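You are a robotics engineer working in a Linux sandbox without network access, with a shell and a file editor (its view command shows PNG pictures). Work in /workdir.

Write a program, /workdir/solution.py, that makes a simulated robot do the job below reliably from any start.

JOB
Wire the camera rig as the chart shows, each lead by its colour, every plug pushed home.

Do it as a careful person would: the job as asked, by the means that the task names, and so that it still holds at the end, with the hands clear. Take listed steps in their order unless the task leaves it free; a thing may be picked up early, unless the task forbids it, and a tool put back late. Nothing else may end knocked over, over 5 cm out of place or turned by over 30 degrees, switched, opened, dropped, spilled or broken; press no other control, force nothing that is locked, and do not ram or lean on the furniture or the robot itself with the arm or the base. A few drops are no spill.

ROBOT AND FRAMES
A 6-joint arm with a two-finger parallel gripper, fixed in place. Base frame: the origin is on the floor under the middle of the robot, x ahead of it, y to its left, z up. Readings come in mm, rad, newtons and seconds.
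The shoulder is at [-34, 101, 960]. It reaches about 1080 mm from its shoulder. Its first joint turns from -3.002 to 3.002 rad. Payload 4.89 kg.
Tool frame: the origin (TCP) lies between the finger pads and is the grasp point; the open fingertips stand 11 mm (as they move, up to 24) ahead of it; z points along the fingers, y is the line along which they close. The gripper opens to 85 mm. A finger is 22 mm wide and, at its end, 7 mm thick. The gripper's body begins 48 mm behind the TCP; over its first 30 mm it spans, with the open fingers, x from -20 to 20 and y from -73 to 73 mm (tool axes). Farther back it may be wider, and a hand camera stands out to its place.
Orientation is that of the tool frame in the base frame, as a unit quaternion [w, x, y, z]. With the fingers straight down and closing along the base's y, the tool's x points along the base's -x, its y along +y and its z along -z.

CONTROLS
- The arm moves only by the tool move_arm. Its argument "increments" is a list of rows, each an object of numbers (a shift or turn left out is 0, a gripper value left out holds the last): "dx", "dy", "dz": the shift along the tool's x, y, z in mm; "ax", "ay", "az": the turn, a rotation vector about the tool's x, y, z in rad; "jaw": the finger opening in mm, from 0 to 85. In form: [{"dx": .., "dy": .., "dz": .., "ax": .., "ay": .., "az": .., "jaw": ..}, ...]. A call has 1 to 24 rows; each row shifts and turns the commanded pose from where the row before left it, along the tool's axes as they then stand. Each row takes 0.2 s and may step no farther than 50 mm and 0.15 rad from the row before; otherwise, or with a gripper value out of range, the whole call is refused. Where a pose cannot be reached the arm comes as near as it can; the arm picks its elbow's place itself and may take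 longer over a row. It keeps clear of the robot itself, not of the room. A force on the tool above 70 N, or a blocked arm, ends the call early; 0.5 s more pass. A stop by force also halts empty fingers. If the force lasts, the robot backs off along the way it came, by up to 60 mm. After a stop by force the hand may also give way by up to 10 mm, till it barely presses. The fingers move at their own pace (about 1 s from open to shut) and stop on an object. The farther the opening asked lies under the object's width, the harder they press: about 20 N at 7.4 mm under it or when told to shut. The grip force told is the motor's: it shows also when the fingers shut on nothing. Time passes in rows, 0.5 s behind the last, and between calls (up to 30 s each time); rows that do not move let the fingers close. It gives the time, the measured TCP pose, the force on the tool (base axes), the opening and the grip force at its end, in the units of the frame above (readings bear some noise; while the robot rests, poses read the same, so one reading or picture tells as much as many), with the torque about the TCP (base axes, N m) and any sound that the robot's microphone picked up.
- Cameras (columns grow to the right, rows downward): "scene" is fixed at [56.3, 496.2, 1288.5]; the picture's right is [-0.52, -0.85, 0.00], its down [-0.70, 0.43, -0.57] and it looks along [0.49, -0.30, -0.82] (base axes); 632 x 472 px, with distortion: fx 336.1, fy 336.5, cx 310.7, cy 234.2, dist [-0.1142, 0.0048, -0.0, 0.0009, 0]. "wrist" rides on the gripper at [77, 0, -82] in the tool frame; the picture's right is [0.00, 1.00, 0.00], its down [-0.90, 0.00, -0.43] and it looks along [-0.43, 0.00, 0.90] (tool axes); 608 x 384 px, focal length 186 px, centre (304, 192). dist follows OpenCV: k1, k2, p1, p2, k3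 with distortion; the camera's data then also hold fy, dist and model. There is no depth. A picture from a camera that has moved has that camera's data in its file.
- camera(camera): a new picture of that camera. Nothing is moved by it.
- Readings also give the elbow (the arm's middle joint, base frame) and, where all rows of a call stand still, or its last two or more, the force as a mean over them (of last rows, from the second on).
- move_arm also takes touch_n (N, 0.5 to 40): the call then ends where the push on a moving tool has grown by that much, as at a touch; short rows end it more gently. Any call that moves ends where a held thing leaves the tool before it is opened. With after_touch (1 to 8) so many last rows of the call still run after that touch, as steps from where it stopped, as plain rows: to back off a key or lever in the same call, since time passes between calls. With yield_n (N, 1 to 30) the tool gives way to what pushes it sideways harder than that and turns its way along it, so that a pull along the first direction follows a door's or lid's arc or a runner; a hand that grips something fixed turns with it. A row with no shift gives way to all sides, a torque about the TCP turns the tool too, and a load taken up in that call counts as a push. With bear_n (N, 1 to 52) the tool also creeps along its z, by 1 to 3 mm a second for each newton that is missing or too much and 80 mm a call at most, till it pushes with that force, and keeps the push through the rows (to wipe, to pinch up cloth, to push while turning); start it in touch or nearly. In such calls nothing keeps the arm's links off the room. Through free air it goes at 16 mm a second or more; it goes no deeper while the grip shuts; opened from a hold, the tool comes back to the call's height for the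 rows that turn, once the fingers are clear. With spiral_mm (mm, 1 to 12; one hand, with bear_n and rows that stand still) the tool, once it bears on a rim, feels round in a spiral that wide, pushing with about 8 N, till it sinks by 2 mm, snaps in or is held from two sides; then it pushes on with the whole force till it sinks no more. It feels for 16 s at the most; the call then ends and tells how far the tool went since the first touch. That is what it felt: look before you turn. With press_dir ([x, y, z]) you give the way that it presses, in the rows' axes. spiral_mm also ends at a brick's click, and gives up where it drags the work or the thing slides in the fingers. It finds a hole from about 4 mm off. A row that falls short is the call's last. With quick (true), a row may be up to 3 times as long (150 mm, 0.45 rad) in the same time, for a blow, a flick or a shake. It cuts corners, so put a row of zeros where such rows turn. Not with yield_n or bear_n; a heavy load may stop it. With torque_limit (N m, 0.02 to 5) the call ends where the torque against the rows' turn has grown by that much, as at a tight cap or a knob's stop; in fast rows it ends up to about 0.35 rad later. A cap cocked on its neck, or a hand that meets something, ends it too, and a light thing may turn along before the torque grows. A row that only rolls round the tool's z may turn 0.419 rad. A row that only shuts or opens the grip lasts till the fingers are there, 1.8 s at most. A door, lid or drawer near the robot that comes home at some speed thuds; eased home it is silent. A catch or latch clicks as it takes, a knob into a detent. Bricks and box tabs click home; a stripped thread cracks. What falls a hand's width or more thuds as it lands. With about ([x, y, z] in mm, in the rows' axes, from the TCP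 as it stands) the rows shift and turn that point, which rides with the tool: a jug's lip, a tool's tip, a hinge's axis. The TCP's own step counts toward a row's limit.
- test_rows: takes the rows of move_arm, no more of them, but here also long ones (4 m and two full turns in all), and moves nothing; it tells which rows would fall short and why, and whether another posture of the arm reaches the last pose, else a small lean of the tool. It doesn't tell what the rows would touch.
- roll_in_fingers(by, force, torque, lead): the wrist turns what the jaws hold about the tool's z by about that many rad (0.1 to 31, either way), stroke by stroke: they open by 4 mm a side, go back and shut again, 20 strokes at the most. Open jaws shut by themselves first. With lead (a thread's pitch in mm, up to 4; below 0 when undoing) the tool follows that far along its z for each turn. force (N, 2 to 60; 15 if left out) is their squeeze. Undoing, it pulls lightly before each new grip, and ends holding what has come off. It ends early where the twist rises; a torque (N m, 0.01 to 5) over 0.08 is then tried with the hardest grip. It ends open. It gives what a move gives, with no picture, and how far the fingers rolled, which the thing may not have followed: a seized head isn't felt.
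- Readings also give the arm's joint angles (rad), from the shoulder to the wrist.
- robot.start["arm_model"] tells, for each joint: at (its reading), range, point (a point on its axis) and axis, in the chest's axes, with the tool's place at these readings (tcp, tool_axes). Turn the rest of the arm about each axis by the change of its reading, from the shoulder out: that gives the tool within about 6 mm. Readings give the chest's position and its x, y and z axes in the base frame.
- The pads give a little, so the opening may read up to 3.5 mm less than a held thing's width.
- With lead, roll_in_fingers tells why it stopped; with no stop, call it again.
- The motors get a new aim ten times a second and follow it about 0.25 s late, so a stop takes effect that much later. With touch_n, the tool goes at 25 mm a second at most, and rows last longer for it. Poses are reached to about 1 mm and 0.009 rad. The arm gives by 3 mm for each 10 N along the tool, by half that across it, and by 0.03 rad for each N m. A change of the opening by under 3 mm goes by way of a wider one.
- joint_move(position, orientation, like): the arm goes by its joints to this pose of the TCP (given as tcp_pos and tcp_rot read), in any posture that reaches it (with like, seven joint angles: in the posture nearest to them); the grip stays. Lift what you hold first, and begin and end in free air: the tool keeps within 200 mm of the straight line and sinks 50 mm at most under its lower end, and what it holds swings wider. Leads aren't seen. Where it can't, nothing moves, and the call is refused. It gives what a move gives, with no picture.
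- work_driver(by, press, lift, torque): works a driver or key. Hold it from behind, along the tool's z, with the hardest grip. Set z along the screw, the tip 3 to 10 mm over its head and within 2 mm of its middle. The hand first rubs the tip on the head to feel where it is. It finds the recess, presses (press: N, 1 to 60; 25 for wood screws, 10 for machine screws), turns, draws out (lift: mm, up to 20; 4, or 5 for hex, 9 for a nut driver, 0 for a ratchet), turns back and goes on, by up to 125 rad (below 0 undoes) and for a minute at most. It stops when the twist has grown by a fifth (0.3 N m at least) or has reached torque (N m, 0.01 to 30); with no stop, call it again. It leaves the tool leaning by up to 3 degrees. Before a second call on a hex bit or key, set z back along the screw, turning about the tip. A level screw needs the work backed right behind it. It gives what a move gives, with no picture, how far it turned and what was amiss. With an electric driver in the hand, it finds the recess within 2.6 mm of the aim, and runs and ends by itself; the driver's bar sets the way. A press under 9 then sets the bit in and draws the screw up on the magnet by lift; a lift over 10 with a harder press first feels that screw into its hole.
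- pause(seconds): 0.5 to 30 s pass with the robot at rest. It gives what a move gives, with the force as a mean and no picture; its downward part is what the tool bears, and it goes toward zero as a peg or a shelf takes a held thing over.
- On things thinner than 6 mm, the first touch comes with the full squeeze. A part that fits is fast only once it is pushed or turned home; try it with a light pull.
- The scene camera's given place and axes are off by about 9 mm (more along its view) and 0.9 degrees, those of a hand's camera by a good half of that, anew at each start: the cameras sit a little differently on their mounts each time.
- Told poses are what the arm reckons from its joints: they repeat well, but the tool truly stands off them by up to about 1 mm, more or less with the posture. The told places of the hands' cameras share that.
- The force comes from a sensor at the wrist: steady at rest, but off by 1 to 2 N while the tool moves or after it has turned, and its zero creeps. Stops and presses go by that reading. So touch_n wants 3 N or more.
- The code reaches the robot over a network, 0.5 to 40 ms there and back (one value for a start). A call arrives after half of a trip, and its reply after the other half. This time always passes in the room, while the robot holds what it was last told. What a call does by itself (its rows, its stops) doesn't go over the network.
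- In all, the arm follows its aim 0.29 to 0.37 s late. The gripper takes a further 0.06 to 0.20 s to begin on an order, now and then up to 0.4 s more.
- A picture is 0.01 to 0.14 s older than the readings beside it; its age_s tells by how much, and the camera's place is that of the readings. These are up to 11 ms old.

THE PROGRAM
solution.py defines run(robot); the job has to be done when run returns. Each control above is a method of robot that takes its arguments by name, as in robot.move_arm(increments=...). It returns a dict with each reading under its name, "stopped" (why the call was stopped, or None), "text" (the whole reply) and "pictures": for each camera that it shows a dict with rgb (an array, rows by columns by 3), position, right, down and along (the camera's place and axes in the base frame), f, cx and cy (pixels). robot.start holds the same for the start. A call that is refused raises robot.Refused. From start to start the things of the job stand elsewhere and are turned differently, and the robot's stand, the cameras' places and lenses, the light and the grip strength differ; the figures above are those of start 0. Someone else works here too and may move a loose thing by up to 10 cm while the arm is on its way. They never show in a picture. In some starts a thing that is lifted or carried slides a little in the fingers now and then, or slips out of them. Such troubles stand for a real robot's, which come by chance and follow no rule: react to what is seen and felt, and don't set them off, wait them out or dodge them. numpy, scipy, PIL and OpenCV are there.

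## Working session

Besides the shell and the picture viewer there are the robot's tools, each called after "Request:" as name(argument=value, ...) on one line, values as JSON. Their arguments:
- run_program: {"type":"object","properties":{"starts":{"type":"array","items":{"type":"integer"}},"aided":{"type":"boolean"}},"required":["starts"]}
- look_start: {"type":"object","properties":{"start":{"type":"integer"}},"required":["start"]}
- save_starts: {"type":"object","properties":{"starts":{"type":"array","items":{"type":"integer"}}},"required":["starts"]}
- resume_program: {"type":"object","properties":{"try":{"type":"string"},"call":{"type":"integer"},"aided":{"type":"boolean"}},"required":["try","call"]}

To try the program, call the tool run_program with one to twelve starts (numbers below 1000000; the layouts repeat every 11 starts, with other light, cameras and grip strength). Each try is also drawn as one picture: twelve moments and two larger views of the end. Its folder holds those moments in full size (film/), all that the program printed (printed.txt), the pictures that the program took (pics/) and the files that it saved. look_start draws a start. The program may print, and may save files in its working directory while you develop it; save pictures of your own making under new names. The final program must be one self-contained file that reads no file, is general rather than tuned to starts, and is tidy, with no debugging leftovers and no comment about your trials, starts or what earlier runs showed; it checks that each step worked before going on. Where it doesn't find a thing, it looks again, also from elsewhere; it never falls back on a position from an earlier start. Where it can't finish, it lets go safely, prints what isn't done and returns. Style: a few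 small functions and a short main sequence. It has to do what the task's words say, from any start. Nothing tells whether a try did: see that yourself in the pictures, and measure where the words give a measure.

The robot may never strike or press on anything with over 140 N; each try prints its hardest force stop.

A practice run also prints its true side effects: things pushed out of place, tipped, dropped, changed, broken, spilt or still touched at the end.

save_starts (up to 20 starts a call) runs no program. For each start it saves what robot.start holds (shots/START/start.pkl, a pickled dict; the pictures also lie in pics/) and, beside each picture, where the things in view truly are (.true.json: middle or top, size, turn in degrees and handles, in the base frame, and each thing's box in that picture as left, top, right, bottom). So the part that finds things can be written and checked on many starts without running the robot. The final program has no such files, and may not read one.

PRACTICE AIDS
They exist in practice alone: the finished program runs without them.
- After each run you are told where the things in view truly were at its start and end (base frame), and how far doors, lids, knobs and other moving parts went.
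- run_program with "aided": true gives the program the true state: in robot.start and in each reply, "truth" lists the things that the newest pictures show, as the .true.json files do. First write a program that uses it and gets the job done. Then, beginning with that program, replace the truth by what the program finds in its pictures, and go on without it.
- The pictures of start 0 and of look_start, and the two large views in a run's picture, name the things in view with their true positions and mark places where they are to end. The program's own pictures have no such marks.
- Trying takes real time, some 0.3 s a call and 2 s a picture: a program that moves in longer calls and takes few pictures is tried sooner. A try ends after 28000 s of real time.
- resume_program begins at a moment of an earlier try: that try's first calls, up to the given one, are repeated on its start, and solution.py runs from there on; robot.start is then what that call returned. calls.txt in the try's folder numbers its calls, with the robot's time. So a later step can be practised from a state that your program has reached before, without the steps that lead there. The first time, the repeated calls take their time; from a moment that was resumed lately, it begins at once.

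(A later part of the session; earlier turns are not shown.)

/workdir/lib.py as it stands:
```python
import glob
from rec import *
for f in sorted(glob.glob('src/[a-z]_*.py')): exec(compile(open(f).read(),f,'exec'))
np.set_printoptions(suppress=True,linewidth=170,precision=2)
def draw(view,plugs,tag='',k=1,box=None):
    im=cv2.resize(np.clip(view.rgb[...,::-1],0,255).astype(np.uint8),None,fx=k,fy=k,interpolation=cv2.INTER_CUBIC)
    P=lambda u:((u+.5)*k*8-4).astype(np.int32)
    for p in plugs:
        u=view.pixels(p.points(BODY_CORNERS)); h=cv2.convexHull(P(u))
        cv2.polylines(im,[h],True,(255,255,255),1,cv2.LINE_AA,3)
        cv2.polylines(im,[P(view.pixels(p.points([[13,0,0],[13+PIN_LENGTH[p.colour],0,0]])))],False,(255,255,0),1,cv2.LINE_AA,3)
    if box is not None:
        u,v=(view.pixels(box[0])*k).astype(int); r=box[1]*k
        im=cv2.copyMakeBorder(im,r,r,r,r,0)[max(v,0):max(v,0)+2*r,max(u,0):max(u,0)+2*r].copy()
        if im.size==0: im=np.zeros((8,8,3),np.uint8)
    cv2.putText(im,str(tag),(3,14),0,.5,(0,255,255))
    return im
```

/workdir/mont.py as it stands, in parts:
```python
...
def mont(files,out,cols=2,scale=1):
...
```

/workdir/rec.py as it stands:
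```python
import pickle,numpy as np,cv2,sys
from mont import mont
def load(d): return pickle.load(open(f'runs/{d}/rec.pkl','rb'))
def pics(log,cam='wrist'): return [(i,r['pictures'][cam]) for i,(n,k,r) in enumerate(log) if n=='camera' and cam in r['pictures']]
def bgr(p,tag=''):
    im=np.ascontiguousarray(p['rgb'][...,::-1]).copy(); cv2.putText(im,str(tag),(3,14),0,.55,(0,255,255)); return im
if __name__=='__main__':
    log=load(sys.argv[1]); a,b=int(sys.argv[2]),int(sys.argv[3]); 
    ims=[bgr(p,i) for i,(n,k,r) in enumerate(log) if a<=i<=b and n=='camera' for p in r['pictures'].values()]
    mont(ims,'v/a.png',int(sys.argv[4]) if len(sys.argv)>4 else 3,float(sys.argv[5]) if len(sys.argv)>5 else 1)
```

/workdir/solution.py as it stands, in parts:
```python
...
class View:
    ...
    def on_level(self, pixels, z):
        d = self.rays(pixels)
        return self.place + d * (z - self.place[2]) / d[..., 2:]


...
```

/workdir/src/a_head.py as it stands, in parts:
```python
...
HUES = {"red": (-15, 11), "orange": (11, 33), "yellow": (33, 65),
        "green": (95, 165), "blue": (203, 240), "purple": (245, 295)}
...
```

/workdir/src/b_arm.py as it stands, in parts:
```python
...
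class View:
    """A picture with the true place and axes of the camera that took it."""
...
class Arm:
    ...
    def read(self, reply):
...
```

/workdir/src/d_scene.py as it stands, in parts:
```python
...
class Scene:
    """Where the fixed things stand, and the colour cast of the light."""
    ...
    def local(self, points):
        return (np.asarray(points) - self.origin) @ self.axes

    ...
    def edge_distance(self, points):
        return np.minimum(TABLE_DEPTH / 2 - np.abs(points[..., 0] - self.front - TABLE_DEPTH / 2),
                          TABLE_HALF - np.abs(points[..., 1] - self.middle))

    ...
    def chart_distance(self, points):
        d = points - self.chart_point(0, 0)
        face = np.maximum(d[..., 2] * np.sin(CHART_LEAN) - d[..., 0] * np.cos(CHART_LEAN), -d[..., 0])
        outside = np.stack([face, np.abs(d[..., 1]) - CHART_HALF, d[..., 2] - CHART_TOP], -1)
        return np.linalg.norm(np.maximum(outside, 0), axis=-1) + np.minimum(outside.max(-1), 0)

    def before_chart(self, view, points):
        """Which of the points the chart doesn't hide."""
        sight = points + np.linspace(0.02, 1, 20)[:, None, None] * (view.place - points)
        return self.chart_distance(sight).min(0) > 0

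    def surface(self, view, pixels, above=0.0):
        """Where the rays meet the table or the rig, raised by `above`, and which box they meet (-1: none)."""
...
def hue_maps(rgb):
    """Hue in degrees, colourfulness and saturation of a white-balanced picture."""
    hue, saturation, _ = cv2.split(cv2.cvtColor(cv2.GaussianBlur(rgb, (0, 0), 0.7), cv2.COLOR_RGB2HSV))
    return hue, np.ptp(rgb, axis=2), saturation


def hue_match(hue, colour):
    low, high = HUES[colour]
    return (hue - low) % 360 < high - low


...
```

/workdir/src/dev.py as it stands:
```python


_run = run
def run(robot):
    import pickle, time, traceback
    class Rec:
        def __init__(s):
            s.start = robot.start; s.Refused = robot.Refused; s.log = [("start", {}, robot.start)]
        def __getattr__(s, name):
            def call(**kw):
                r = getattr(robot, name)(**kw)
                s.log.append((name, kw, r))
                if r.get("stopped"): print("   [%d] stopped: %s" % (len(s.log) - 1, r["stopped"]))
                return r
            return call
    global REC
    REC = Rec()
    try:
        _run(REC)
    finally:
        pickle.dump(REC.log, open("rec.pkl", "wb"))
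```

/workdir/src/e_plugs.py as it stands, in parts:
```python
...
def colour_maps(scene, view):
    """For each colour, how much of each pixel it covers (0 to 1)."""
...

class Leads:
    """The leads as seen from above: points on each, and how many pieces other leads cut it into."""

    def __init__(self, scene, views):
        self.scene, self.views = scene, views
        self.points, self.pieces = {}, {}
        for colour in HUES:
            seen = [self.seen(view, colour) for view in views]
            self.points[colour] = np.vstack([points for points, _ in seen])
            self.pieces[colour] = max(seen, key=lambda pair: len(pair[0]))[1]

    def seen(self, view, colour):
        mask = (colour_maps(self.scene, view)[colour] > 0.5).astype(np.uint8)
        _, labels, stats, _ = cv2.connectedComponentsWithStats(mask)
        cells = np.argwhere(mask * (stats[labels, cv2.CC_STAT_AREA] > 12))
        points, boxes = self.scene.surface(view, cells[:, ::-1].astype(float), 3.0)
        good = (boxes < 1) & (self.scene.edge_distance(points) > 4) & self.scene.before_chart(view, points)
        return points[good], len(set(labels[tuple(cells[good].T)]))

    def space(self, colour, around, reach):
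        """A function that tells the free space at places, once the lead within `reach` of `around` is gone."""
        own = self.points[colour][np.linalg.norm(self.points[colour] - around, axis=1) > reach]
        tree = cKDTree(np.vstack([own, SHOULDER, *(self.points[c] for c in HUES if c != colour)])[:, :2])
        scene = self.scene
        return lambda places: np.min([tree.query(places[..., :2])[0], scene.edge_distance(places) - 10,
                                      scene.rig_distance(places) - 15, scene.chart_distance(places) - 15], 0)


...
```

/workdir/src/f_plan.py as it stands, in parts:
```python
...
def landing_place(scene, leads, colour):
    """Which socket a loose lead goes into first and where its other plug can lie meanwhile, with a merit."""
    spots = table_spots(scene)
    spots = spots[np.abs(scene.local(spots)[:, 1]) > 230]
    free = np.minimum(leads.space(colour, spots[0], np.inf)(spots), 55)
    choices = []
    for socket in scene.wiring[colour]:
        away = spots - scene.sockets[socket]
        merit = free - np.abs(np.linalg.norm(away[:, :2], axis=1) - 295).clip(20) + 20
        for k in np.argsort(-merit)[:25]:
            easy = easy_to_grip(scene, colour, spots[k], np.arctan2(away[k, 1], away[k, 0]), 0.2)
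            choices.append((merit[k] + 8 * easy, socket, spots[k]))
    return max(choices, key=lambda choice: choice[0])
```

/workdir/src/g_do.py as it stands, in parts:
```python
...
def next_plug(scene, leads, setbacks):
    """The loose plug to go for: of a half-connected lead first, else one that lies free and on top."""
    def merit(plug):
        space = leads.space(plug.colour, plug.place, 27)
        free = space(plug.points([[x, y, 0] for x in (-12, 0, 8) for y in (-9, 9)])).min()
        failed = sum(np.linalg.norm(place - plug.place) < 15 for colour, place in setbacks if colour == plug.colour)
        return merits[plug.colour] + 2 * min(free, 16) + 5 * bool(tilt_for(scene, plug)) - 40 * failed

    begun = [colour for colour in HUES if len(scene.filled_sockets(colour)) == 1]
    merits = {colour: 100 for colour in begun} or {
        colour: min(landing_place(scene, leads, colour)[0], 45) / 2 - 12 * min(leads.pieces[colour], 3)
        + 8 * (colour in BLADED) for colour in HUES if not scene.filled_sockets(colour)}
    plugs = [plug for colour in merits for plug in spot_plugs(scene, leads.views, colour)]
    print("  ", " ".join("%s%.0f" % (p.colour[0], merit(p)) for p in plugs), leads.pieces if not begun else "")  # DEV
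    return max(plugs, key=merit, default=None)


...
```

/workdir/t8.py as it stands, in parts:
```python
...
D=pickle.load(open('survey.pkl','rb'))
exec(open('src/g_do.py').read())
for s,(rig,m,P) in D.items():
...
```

```bash
cd /workdir; cat > t9.py <<'E'
from lib import *
D=pickle.load(open('survey.pkl','rb'))
COL=dict(red=(0,0,255),orange=(0,128,255),yellow=(0,255,255),green=(0,255,0),blue=(255,80,0),purple=(255,0,200))
ims=[]
for s in (0,2,5,7):
    rig,m,P=D[s]
    vs=[View(p,m) for p in P]
    sc=Scene(rig,vs[:6]+vs[-2:])
    for v in vs[-2:]:
        im=np.clip(v.rgb[...,::-1]*.4,0,255).astype(np.uint8).copy()
        for c in HUES: im[colour_maps(sc,v)[c]>.5]=COL[c]
        ims.append(im[:250,90:510])
mont(ims,'v/a.png',2,1.8)
E
python3 t9.py
```

```text
(no output)
```

View /workdir/v/a.png

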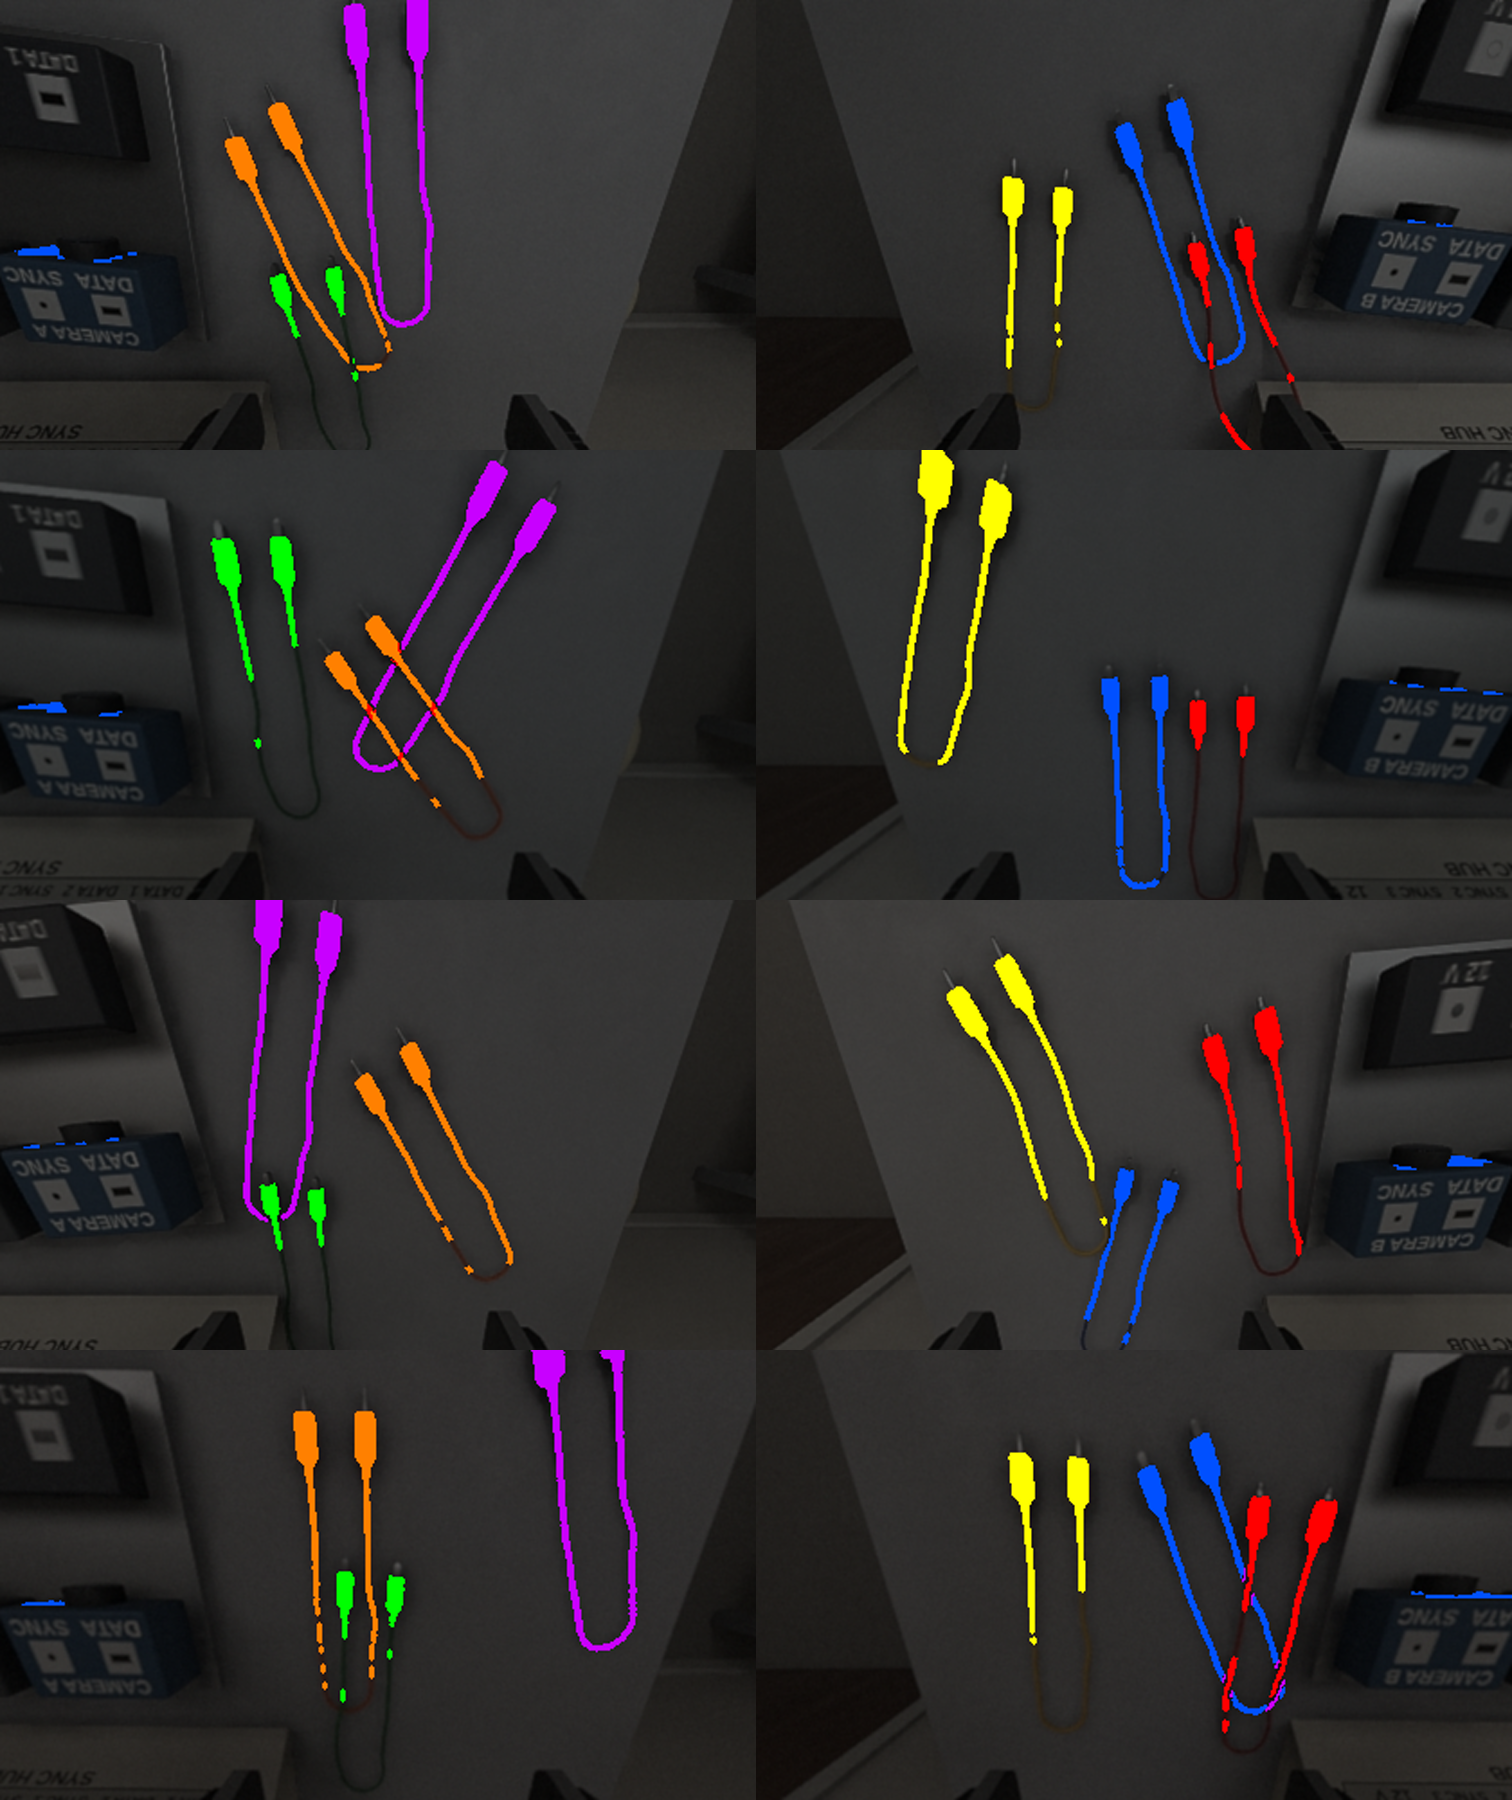

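```bash
cd /workdir; python3 - <<'E'
p='src/e_plugs.py'; s=open(p).read()
a=s.index("class Leads:"); b=s.index("    def space(self")
s=s[:a]+'''def lead_masks(view):
    """For each colour, the pixels that differ from the plain ground around them by that hue."""
    ground = cv2.medianBlur(np.clip(view.rgb, 0, 255).astype(np.uint8), 41) + np.float32(4)
    rgb = cv2.GaussianBlur((view.rgb + 4) / ground * 160, (0, 0), 0.6)
    hue, chroma, _ = hue_maps(rgb)
    strong = (chroma > np.maximum(15, 0.5 * cv2.dilate(chroma, np.ones((5, 5))))) & (view.rgb.max(2) > 35)
    return {colour: (strong & hue_match(hue, colour)).astype(np.uint8) for colour in HUES}


class Leads:
    """The leads as seen from above: points on each, and how many pieces other leads cut it into."""

    def __init__(self, scene, views):
        self.scene, self.views = scene, views
        self.points, self.pieces = {}, {}
        masks = [lead_masks(view) for view in views]
        for colour in HUES:
            seen = [self.on_table(view, mask[colour]) for view, mask in zip(views, masks)]
            self.points[colour] = np.vstack([points for points, _ in seen])
            self.pieces[colour] = max(seen, key=lambda pair: len(pair[0]))[1]

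    def on_table(self, view, mask):
        scene, cells = self.scene, np.argwhere(mask)
        points, boxes = scene.surface(view, cells[:, ::-1].astype(float), 3.0)
        good = (boxes < 0) & (scene.edge_distance(points) > 8) & (np.abs(points - view.place)[:, 1] < 290)
        good[good] = scene.before_chart(view, points[good], 8)
        labels = cv2.connectedComponents(mask)[1][tuple(cells.T)]
        sizes = np.bincount(labels[good], minlength=labels.max(initial=0) + 1)
        return points[good & (sizes[labels] > 14)], np.sum(sizes > 24)

'''+s[b:]
open(p,'w').write(s)
p='src/d_scene.py'; s=open(p).read()
s=s.replace("def before_chart(self, view, points):","def before_chart(self, view, points, margin=0.0):").replace("return self.chart_distance(sight).min(0) > 0","return self.chart_distance(sight).min(0) > margin")
open(p,'w').write(s)
p='src/f_plan.py'; s=open(p).read()
s=s.replace('''    spots = spots[np.abs(scene.local(spots)[:, 1]) > 230]
''','''    local = scene.local(spots)
    spots = spots[(np.abs(local[:, 1]) > 230) & (local[:, 0] < 190)]
''')
open(p,'w').write(s)
E
cat > t9.py <<'E'
from lib import *
D=pickle.load(open('survey.pkl','rb'))
COL=dict(red=(0,0,255),orange=(0,128,255),yellow=(0,255,255),green=(0,255,0),blue=(255,80,0),purple=(255,0,200))
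ims=[]
for s in D:
    rig,m,P=D[s]
    vs=[View(p,m) for p in P]
    sc=Scene(rig,vs[:6]+vs[-2:]); L=Leads(sc,vs[-2:]); print(s,{k:int(v) for k,v in L.pieces.items()})
    im=np.zeros((280,560,3),np.uint8)
    for c in HUES:
        p=L.points[c]; im[np.clip((275-(p[:,0]-sc.front)/2).astype(int),0,279),np.clip((280-(p[:,1]-sc.middle)/2).astype(int),0,559)]=COL[c]
    im[0]=im[:,0]=128
    ims.append(im)
mont(ims,'v/a.png',3,1)
E
python3 t9.py
```

```text
0 {'red': 2, 'orange': 2, 'yellow': 3, 'green': 4, 'blue': 4, 'purple': 1}
2 {'red': 1, 'orange': 3, 'yellow': 2, 'green': 2, 'blue': 3, 'purple': 7}
3 {'red': 1, 'orange': 1, 'yellow': 1, 'green': 2, 'blue': 4, 'purple': 1}
4 {'red': 1, 'orange': 2, 'yellow': 2, 'green': 2, 'blue': 6, 'purple': 1}
5 {'red': 1, 'orange': 1, 'yellow': 1, 'green': 4, 'blue': 2, 'purple': 2}
6 {'red': 2, 'orange': 2, 'yellow': 1, 'green': 4, 'blue': 3, 'purple': 1}
7 {'red': 2, 'orange': 4, 'yellow': 2, 'green': 5, 'blue': 6, 'purple': 1}
8 {'red': 1, 'orange': 1, 'yellow': 4, 'green': 4, 'blue': 4, 'purple': 3}
9 {'red': 1, 'orange': 1, 'yellow': 3, 'green': 1, 'blue': 3, 'purple': 2}
10 {'red': 1, 'orange': 1, 'yellow': 2, 'green': 2, 'blue': 3, 'purple': 2}
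```

View /workdir/v/a.png

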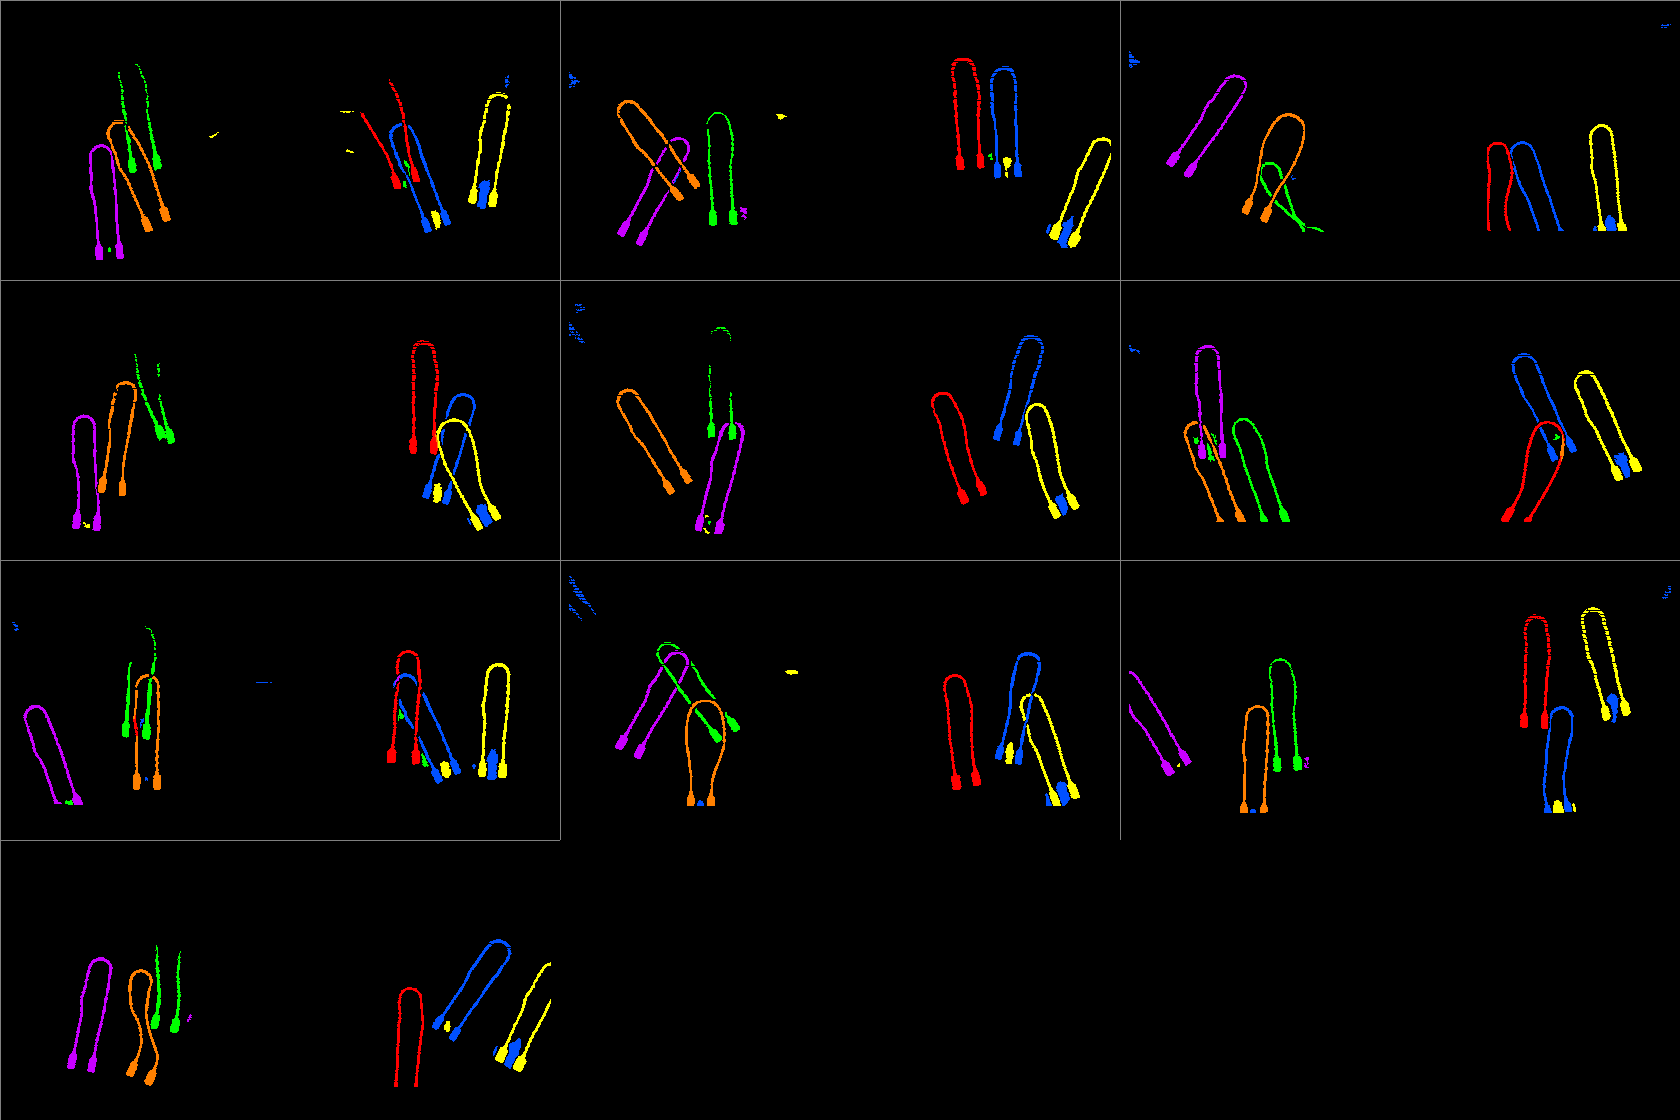

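```bash
cd /workdir; python3 - <<'E'
p='src/e_plugs.py'; s=open(p).read()
a=s.index("def lead_masks("); b=s.index("    def space(self")
s=s[:a]+'''def lead_masks(scene, view):
    """For each colour, the pixels of the table that differ from its plain top by that hue."""
    grid = np.stack(np.meshgrid(*(np.arange(0.0, n, 2) for n in view.rgb.shape[1::-1])), -1)
    points, boxes = scene.surface(view, grid, 3.0)
    table = (boxes < 0) & (scene.edge_distance(points) > 10) & (np.abs(points - view.place)[..., 1] < 290)
    table[table] = scene.before_chart(view, points[table], 8)
    table = (cv2.resize(table.astype(np.uint8), view.rgb.shape[1::-1]) > 0) & (view.rgb.max(2) > 35)
    rgb = view.rgb / np.median(view.rgb[table], 0) * 160 if table.any() else view.rgb
    hue, chroma, _ = hue_maps(cv2.GaussianBlur(rgb, (0, 0), 0.6))
    strong = table & (chroma > np.maximum(13, 0.5 * cv2.dilate(chroma, np.ones((5, 5)))))
    masks = {}
    for colour in HUES:
        _, labels, stats, _ = cv2.connectedComponentsWithStats((strong & hue_match(hue, colour)).astype(np.uint8))
        masks[colour] = ((labels > 0) & (stats[labels, cv2.CC_STAT_AREA] > 14)).astype(np.uint8)
    return masks


class Leads:
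    """The leads as seen from above: points on each, and how often other leads lie across it."""

    def __init__(self, scene, views):
        self.scene, self.views = scene, views
        self.points, self.covered = {}, {}
        masks = [lead_masks(scene, view) for view in views]
        for colour in HUES:
            self.points[colour] = np.vstack([view.on_level(np.argwhere(mask[colour])[:, ::-1], scene.table + 3)
                                             for view, mask in zip(views, masks)])
            best = max(masks, key=lambda mask: mask[colour].sum())
            own, others = best[colour], sum(best.values()) - best[colour]
            bridged = own | (cv2.dilate(others, np.ones((5, 5))) & cv2.dilate(own, np.ones((9, 9))))
            groups = cv2.connectedComponents(bridged)[1]
            self.covered[colour] = cv2.connectedComponents(own)[0] - 1 - len(set(groups[own > 0]))

'''+s[b:]
open(p,'w').write(s)
p='src/g_do.py'; s=open(p).read()
s=s.replace("12 * min(leads.pieces[colour], 3)","10 * min(leads.covered[colour], 3)").replace("leads.pieces","leads.covered")
open(p,'w').write(s)
E
sed -i 's/L.pieces/L.covered/' t9.py; python3 t9.py; cat src/[a-z]_*.py src/dev.py > solution.py
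```

```text
0 {'red': 0, 'orange': 1, 'yellow': 0, 'green': 1, 'blue': 1, 'purple': 0}
2 {'red': 0, 'orange': 1, 'yellow': 0, 'green': 0, 'blue': 0, 'purple': 1}
3 {'red': 0, 'orange': 0, 'yellow': 0, 'green': 2, 'blue': 1, 'purple': 0}
4 {'red': 0, 'orange': 0, 'yellow': 0, 'green': 0, 'blue': 1, 'purple': 0}
5 {'red': 0, 'orange': 0, 'yellow': 0, 'green': 0, 'blue': 0, 'purple': 1}
6 {'red': 0, 'orange': 1, 'yellow': 0, 'green': 0, 'blue': 1, 'purple': 0}
7 {'red': 1, 'orange': 1, 'yellow': 0, 'green': 1, 'blue': 1, 'purple': 0}
8 {'red': 0, 'orange': 0, 'yellow': 2, 'green': 1, 'blue': 1, 'purple': 2}
9 {'red': 0, 'orange': 0, 'yellow': 0, 'green': 0, 'blue': 0, 'purple': 0}
10 {'red': 0, 'orange': 0, 'yellow': 0, 'green': 0, 'blue': 0, 'purple': 0}
```

View /workdir/v/a.png

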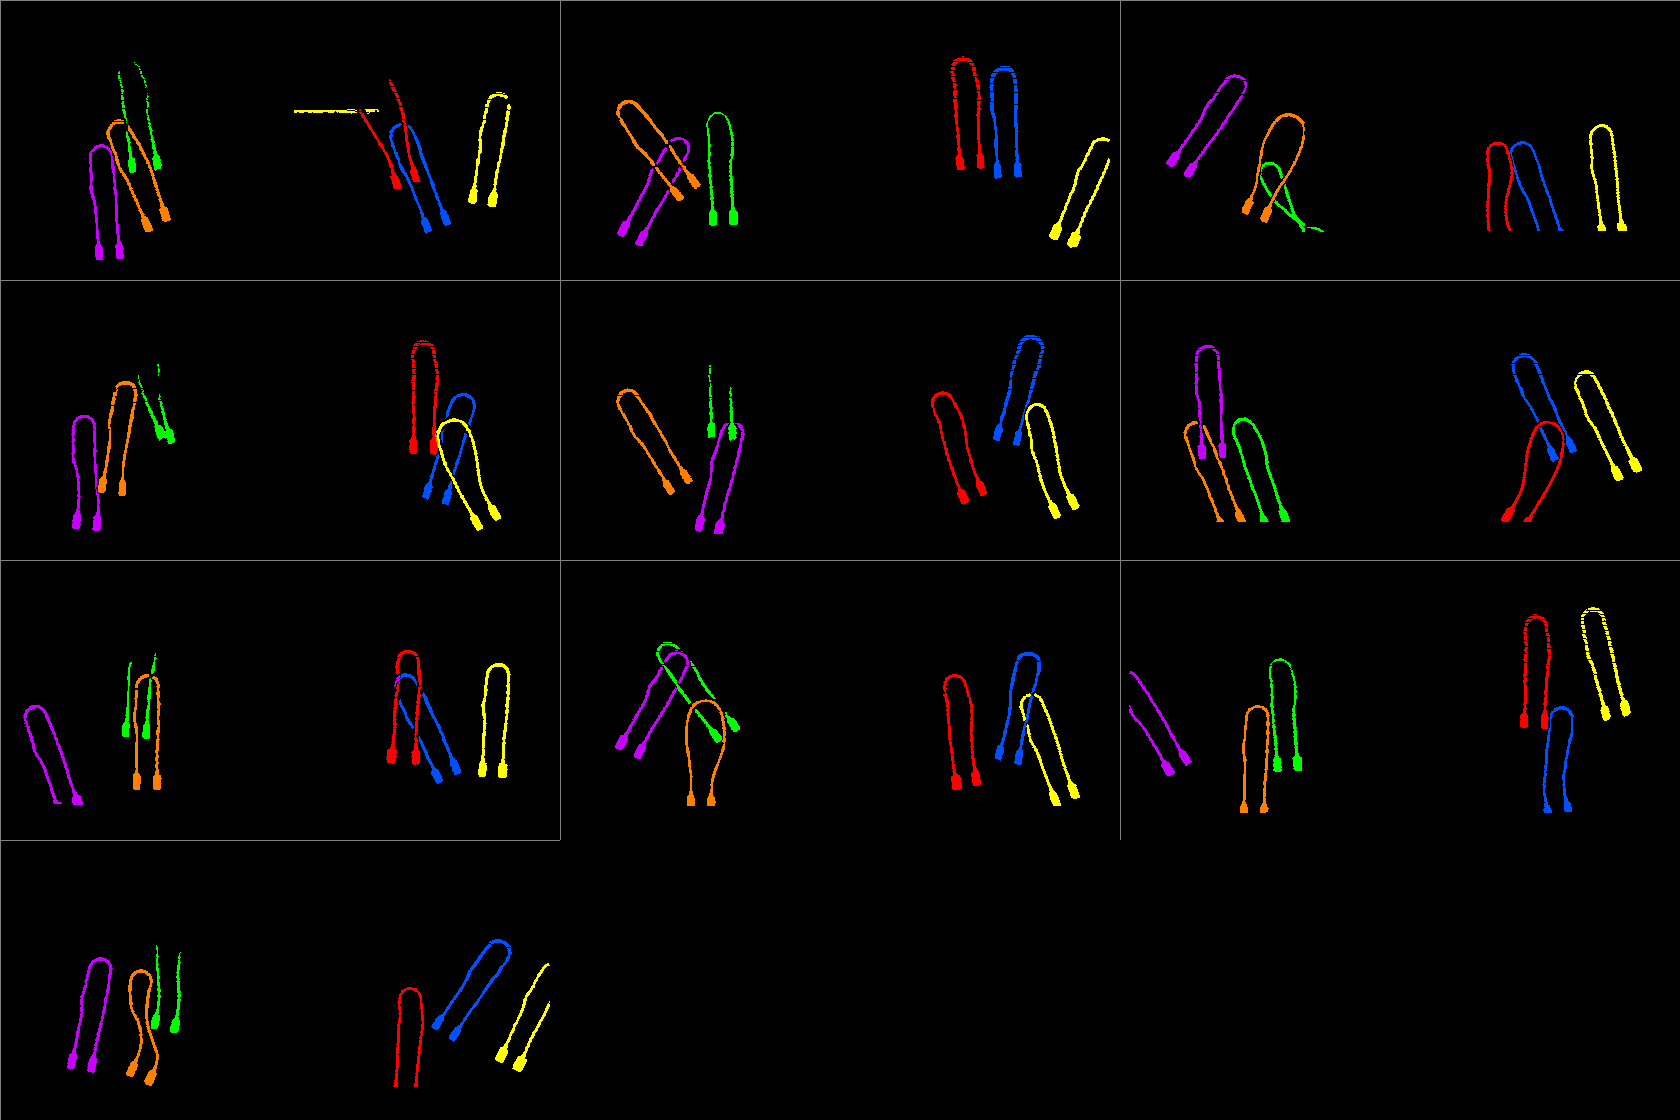

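```bash
cd /workdir; sed -i 's/scene.before_chart(view, points\[table\], 8)/scene.before_chart(view, points[table], 16)/' src/e_plugs.py; cat > mk.sh <<'E'
cat src/[a-z]_*.py src/dev.py > solution.py; python3 -m pyflakes solution.py 2>/dev/null | grep -v "REC\|traceback\|'time'\|redefinition"; python3 -c "import ast;ast.parse(open('solution.py').read())"; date
E
python3 - <<'E'
p='/workdir/src/dev.py'
open(p,'w').write('''

_run = run
def run(robot):
    import pickle, sys, io, builtins, traceback
    class Rec:
        def __init__(s):
            s.start = robot.start; s.Refused = robot.Refused; s.log = [("start", {}, robot.start)]
        def __getattr__(s, name):
            def call(**kw):
                r = getattr(robot, name)(**kw)
                s.log.append((name, kw, r))
                if r.get("stopped") and "it sank" not in r["stopped"]: print("   [%d] STOP %s" % (len(s.log) - 1, r["stopped"][:110]))
                if r.get("heard") and r.get("heard") != "snap": print("   [%d] HEARD %s" % (len(s.log) - 1, r["heard"]))
                if "short" in r.get("text", ""): print("   [%d] SHORT %s" % (len(s.log) - 1, [l[:150] for l in r["text"].split("\\n") if "short" in l]))
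                return r
            return call
    global REC, print
    REC = Rec()
    out = open("log.txt", "w")
    print = lambda *a: (builtins.print(*a, file=out, flush=True), builtins.print(*a) if str(a[0])[:3] in ("Not", "All") else None)
    try:
        _run(REC)
    except Exception:
        print(traceback.format_exc()); raise
    finally:
        pickle.dump(REC.log, open("rec.pkl", "wb"))
''')
E
sh mk.sh
```

```text
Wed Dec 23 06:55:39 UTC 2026
```

Request:
run_program(starts=[1,9,10])

```text
start 1: the program ran to its end; ended at 1477 s after 1035 calls; force stops 0; side effects: none; picture: runs/008_start1/film.png
truly, at the start (base frame, mm): blue lead middle [631.0, -186.0, 743.0]; blue plug middle [519.0, -215.0, 747.0], turned -133.0 degrees; blue plug middle [507.0, -177.0, 747.0], turned 126.0 degrees; green lead middle [798.0, 385.0, 743.0]; green plug middle [683.0, 345.0, 747.0], turned 80.0 degrees; green plug middle [676.0, 384.0, 747.0], turned 21.0 degrees; yellow lead middle [735.0, -357.0, 743.0]; yellow plug middle [618.0, -314.0, 747.0], turned -49.0 degrees; yellow plug middle [638.0, -279.0, 747.0], turned -60.0 degrees; purple lead middle [628.0, 579.0, 743.0]; purple plug middle [527.0, 506.0, 747.0], turned 6.0 degrees; purple plug middle [509.0, 542.0, 747.0], turned -4.0 degrees; orange lead middle [706.0, 424.0, 743.0]; orange plug middle [580.0, 411.0, 747.0], turned -156.0 degrees; orange plug middle [592.0, 450.0, 747.0], turned -15.0 degrees; red lead middle [687.0, -105.0, 743.0]
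truly, at the end (base frame, mm): blue lead middle [627.0, 323.0, 773.0]; blue plug middle [553.0, 219.0, 798.0], turned 97.0 degrees; blue plug middle [630.0, 496.0, 749.0], turned -153.0 degrees; green lead middle [798.0, 385.0, 743.0]; green plug middle [684.0, 346.0, 747.0], turned 35.0 degrees; green plug middle [676.0, 384.0, 747.0], turned 123.0 degrees; yellow lead middle [735.0, -357.0, 743.0]; yellow plug middle [618.0, -314.0, 747.0], turned -49.0 degrees; yellow plug middle [638.0, -279.0, 747.0], turned -60.0 degrees; purple lead middle [628.0, 579.0, 743.0]; purple plug middle [527.0, 506.0, 747.0], turned 6.0 degrees; purple plug middle [509.0, 542.0, 747.0], turned -4.0 degrees; orange lead middle [706.0, 425.0, 743.0]; orange plug middle [580.0, 411.0, 747.0], turned 180.0 degrees; orange plug middle [591.0, 450.0, 747.0], turned -180.0 degrees; red lead middle [687.0, -105.0, 743.0]
Not done: red, orange, yellow, green, blue, purple

start 9: the program crashed; ended at 784 s after 478 calls; force stops 0; side effects: none; picture: runs/008_start9/film.png
truly, at the start (base frame, mm): blue lead middle [673.0, -245.0, 743.0]; blue plug middle [559.0, -267.0, 747.0], turned -82.0 degrees; blue plug middle [550.0, -228.0, 747.0], turned 177.0 degrees; green lead middle [768.0, 304.0, 743.0]; green plug middle [649.0, 277.0, 747.0], turned 72.0 degrees; green plug middle [647.0, 317.0, 747.0], turned 14.0 degrees; yellow lead middle [869.0, -331.0, 743.0]; yellow plug middle [755.0, -379.0, 747.0], turned -7.0 degrees; yellow plug middle [745.0, -340.0, 747.0], turned -17.0 degrees; purple lead middle [752.0, 578.0, 743.0]; purple plug middle [658.0, 497.0, 747.0], turned -12.0 degrees; purple plug middle [637.0, 531.0, 747.0], turned -28.0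 degrees; orange lead middle [673.0, 358.0, 743.0]; orange plug middle [550.0, 343.0, 747.0], turned -22.0 degrees; orange plug middle [551.0, 383.0, 747.0], turned -33.0 degrees; red lead middle [852.0, -203.0, 743.0]
truly, at the end (base frame, mm): blue lead middle [692.0, 255.0, 801.0]; blue plug middle [617.0, 197.0, 798.0], turned -93.0 degrees; blue plug middle [748.0, 207.0, 818.0], turned 89.0 degrees; green lead middle [768.0, 302.0, 743.0]; green plug middle [649.0, 277.0, 747.0], turned 139.0 degrees; green plug middle [647.0, 317.0, 747.0], turned -87.0 degrees; yellow lead middle [794.0, 283.0, 782.0]; yellow plug middle [746.0, 160.0, 816.0], turned 20.0 degrees; yellow plug middle [874.0, 387.0, 748.0], turned 60.0 degrees; purple lead middle [679.0, 133.0, 821.0]; purple plug middle [742.0, 90.0, 816.0], turned 65.0 degrees; wiring chart middle [935.0, 65.0, 873.0], turned -92.0 degrees; camera rig middle [679.0, 69.0, 772.0], turned -93.0 degrees
Traceback (most recent call last):
  File "solution.py", line 1096, in run
    _run(REC)
    ~~~~^^^^^
  File "solution.py", line 1070, in run
    if not handle(arm, scene, leads, plug):
           ~~~~~~^^^^^^^^^^^^^^^^^^^^^^^^^
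  File "solution.py", line 1041, in handle
    plug, views = inspect(arm, scene, plug)
                  ~~~~~~~^^^^^^^^^^^^^^^^^^
  File "solution.py", line 849, in inspect
    travel(arm, scene, pose, AJAR, 62)
    ~~~~~~^^^^^^^^^^^^^^^^^^^^^^^^^^^^
  File "solution.py", line 687, in travel
    return arm.move(*route(scene, arm.pose, goal, opening, height), jaw=opening, rest=1, **options)
           ~~~~~~~~^^^^^^^^^^^^^^^^^^^^^^^^^^^^^^^^^^^^^^^^^^^^^^^^^^^^^^^^^^^^^^^^^^^^^^^^^^^^^^^^
  File "solution.py", line 126, in move
    if not self.read(self.robot.move_arm(increments=rows, **options)):
                     ~~~~~~~~~~~~~~~~~~~^^^^^^^^^^^^^^^^^^^^^^^^^^^^
  File "solution.py", line 1084, in call
    r = getattr(robot, name)(**kw)
Refused: row 1 steps farther than a row can; nothing moved

start 10: the program crashed; ended at 119 s after 75 calls; force stops 0; side effects: rig blue lead a is still touched; picture: runs/008_start10/film.png
truly, at the start (base frame, mm): blue lead middle [878.0, -330.0, 743.0]; blue plug middle [768.0, -280.0, 747.0], turned -26.0 degrees; blue plug middle [790.0, -247.0, 747.0], turned -87.0 degrees; green lead middle [907.0, 294.0, 743.0]; green plug middle [784.0, 282.0, 747.0], turned 163.0 degrees; green plug middle [792.0, 321.0, 747.0], turned 108.0 degrees; yellow lead middle [826.0, -443.0, 743.0]; yellow plug middle [707.0, -406.0, 747.0], turned -47.0 degrees; yellow plug middle [725.0, -371.0, 747.0], turned -57.0 degrees; purple lead middle [830.0, 442.0, 743.0]; purple plug middle [706.0, 445.0, 747.0], turned -30.0 degrees; purple plug middle [713.0, 484.0, 747.0], turned -41.0 degrees; orange lead middle [805.0, 343.0, 743.0]; orange plug middle [680.0, 331.0, 747.0], turned -132.0 degrees; orange plug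 middle [697.0, 367.0, 747.0], turned 1.0 degrees; red lead middle [769.0, -190.0, 743.0]
truly, at the end (base frame, mm): blue lead middle [885.0, 454.0, 1084.0]; blue plug middle [864.0, 469.0, 1213.0], turned 14.0 degrees; blue plug middle [858.0, 428.0, 872.0], turned -142.0 degrees; green lead middle [907.0, 294.0, 743.0]; green plug middle [784.0, 282.0, 747.0], turned 163.0 degrees; green plug middle [792.0, 321.0, 747.0], turned 108.0 degrees; yellow lead middle [825.0, -444.0, 743.0]; yellow plug middle [707.0, -406.0, 747.0], turned -47.0 degrees; yellow plug middle [725.0, -371.0, 747.0], turned 164.0 degrees; purple lead middle [830.0, 442.0, 743.0]; purple plug middle [706.0, 445.0, 747.0], turned -30.0 degrees; purple plug middle [713.0, 484.0, 747.0], turned -41.0 degrees; orange lead middle [805.0, 343.0, 743.0]; orange plug middle [680.0, 331.0, 747.0], turned -132.0 degrees; orange plug middle [697.0, 367.0, 747.0], turned 1.0 degrees; red lead middle [769.0, -189.0, 743.0]
Traceback (most recent call last):
  File "solution.py", line 1096, in run
    _run(REC)
    ~~~~^^^^^
  File "solution.py", line 1070, in run
    if not handle(arm, scene, leads, plug):
           ~~~~~~^^^^^^^^^^^^^^^^^^^^^^^^^
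  File "solution.py", line 1050, in handle
    return connect(arm, scene, leads, plug, lean, under) if lean else shift(arm, scene, leads, plug, under)
           ~~~~~~~^^^^^^^^^^^^^^^^^^^^^^^^^^^^^^^^^^^^^^
  File "solution.py", line 1004, in connect
    carried = lay_out(arm, scene, leads, hold, socket, spot, pictures)
  File "solution.py", line 947, in lay_out
    if not arm.move(*way, step=28, rest=8):
           ~~~~~~~~^^^^^^^^^^^^^^^^^^^^^^^
  File "solution.py", line 126, in move
    if not self.read(self.robot.move_arm(increments=rows, **options)):
                     ~~~~~~~~~~~~~~~~~~~^^^^^^^^^^^^^^^^^^^^^^^^^^^^
  File "solution.py", line 1084, in call
    r = getattr(robot, name)(**kw)
Refused: row 1 steps farther than a row can; nothing moved
```

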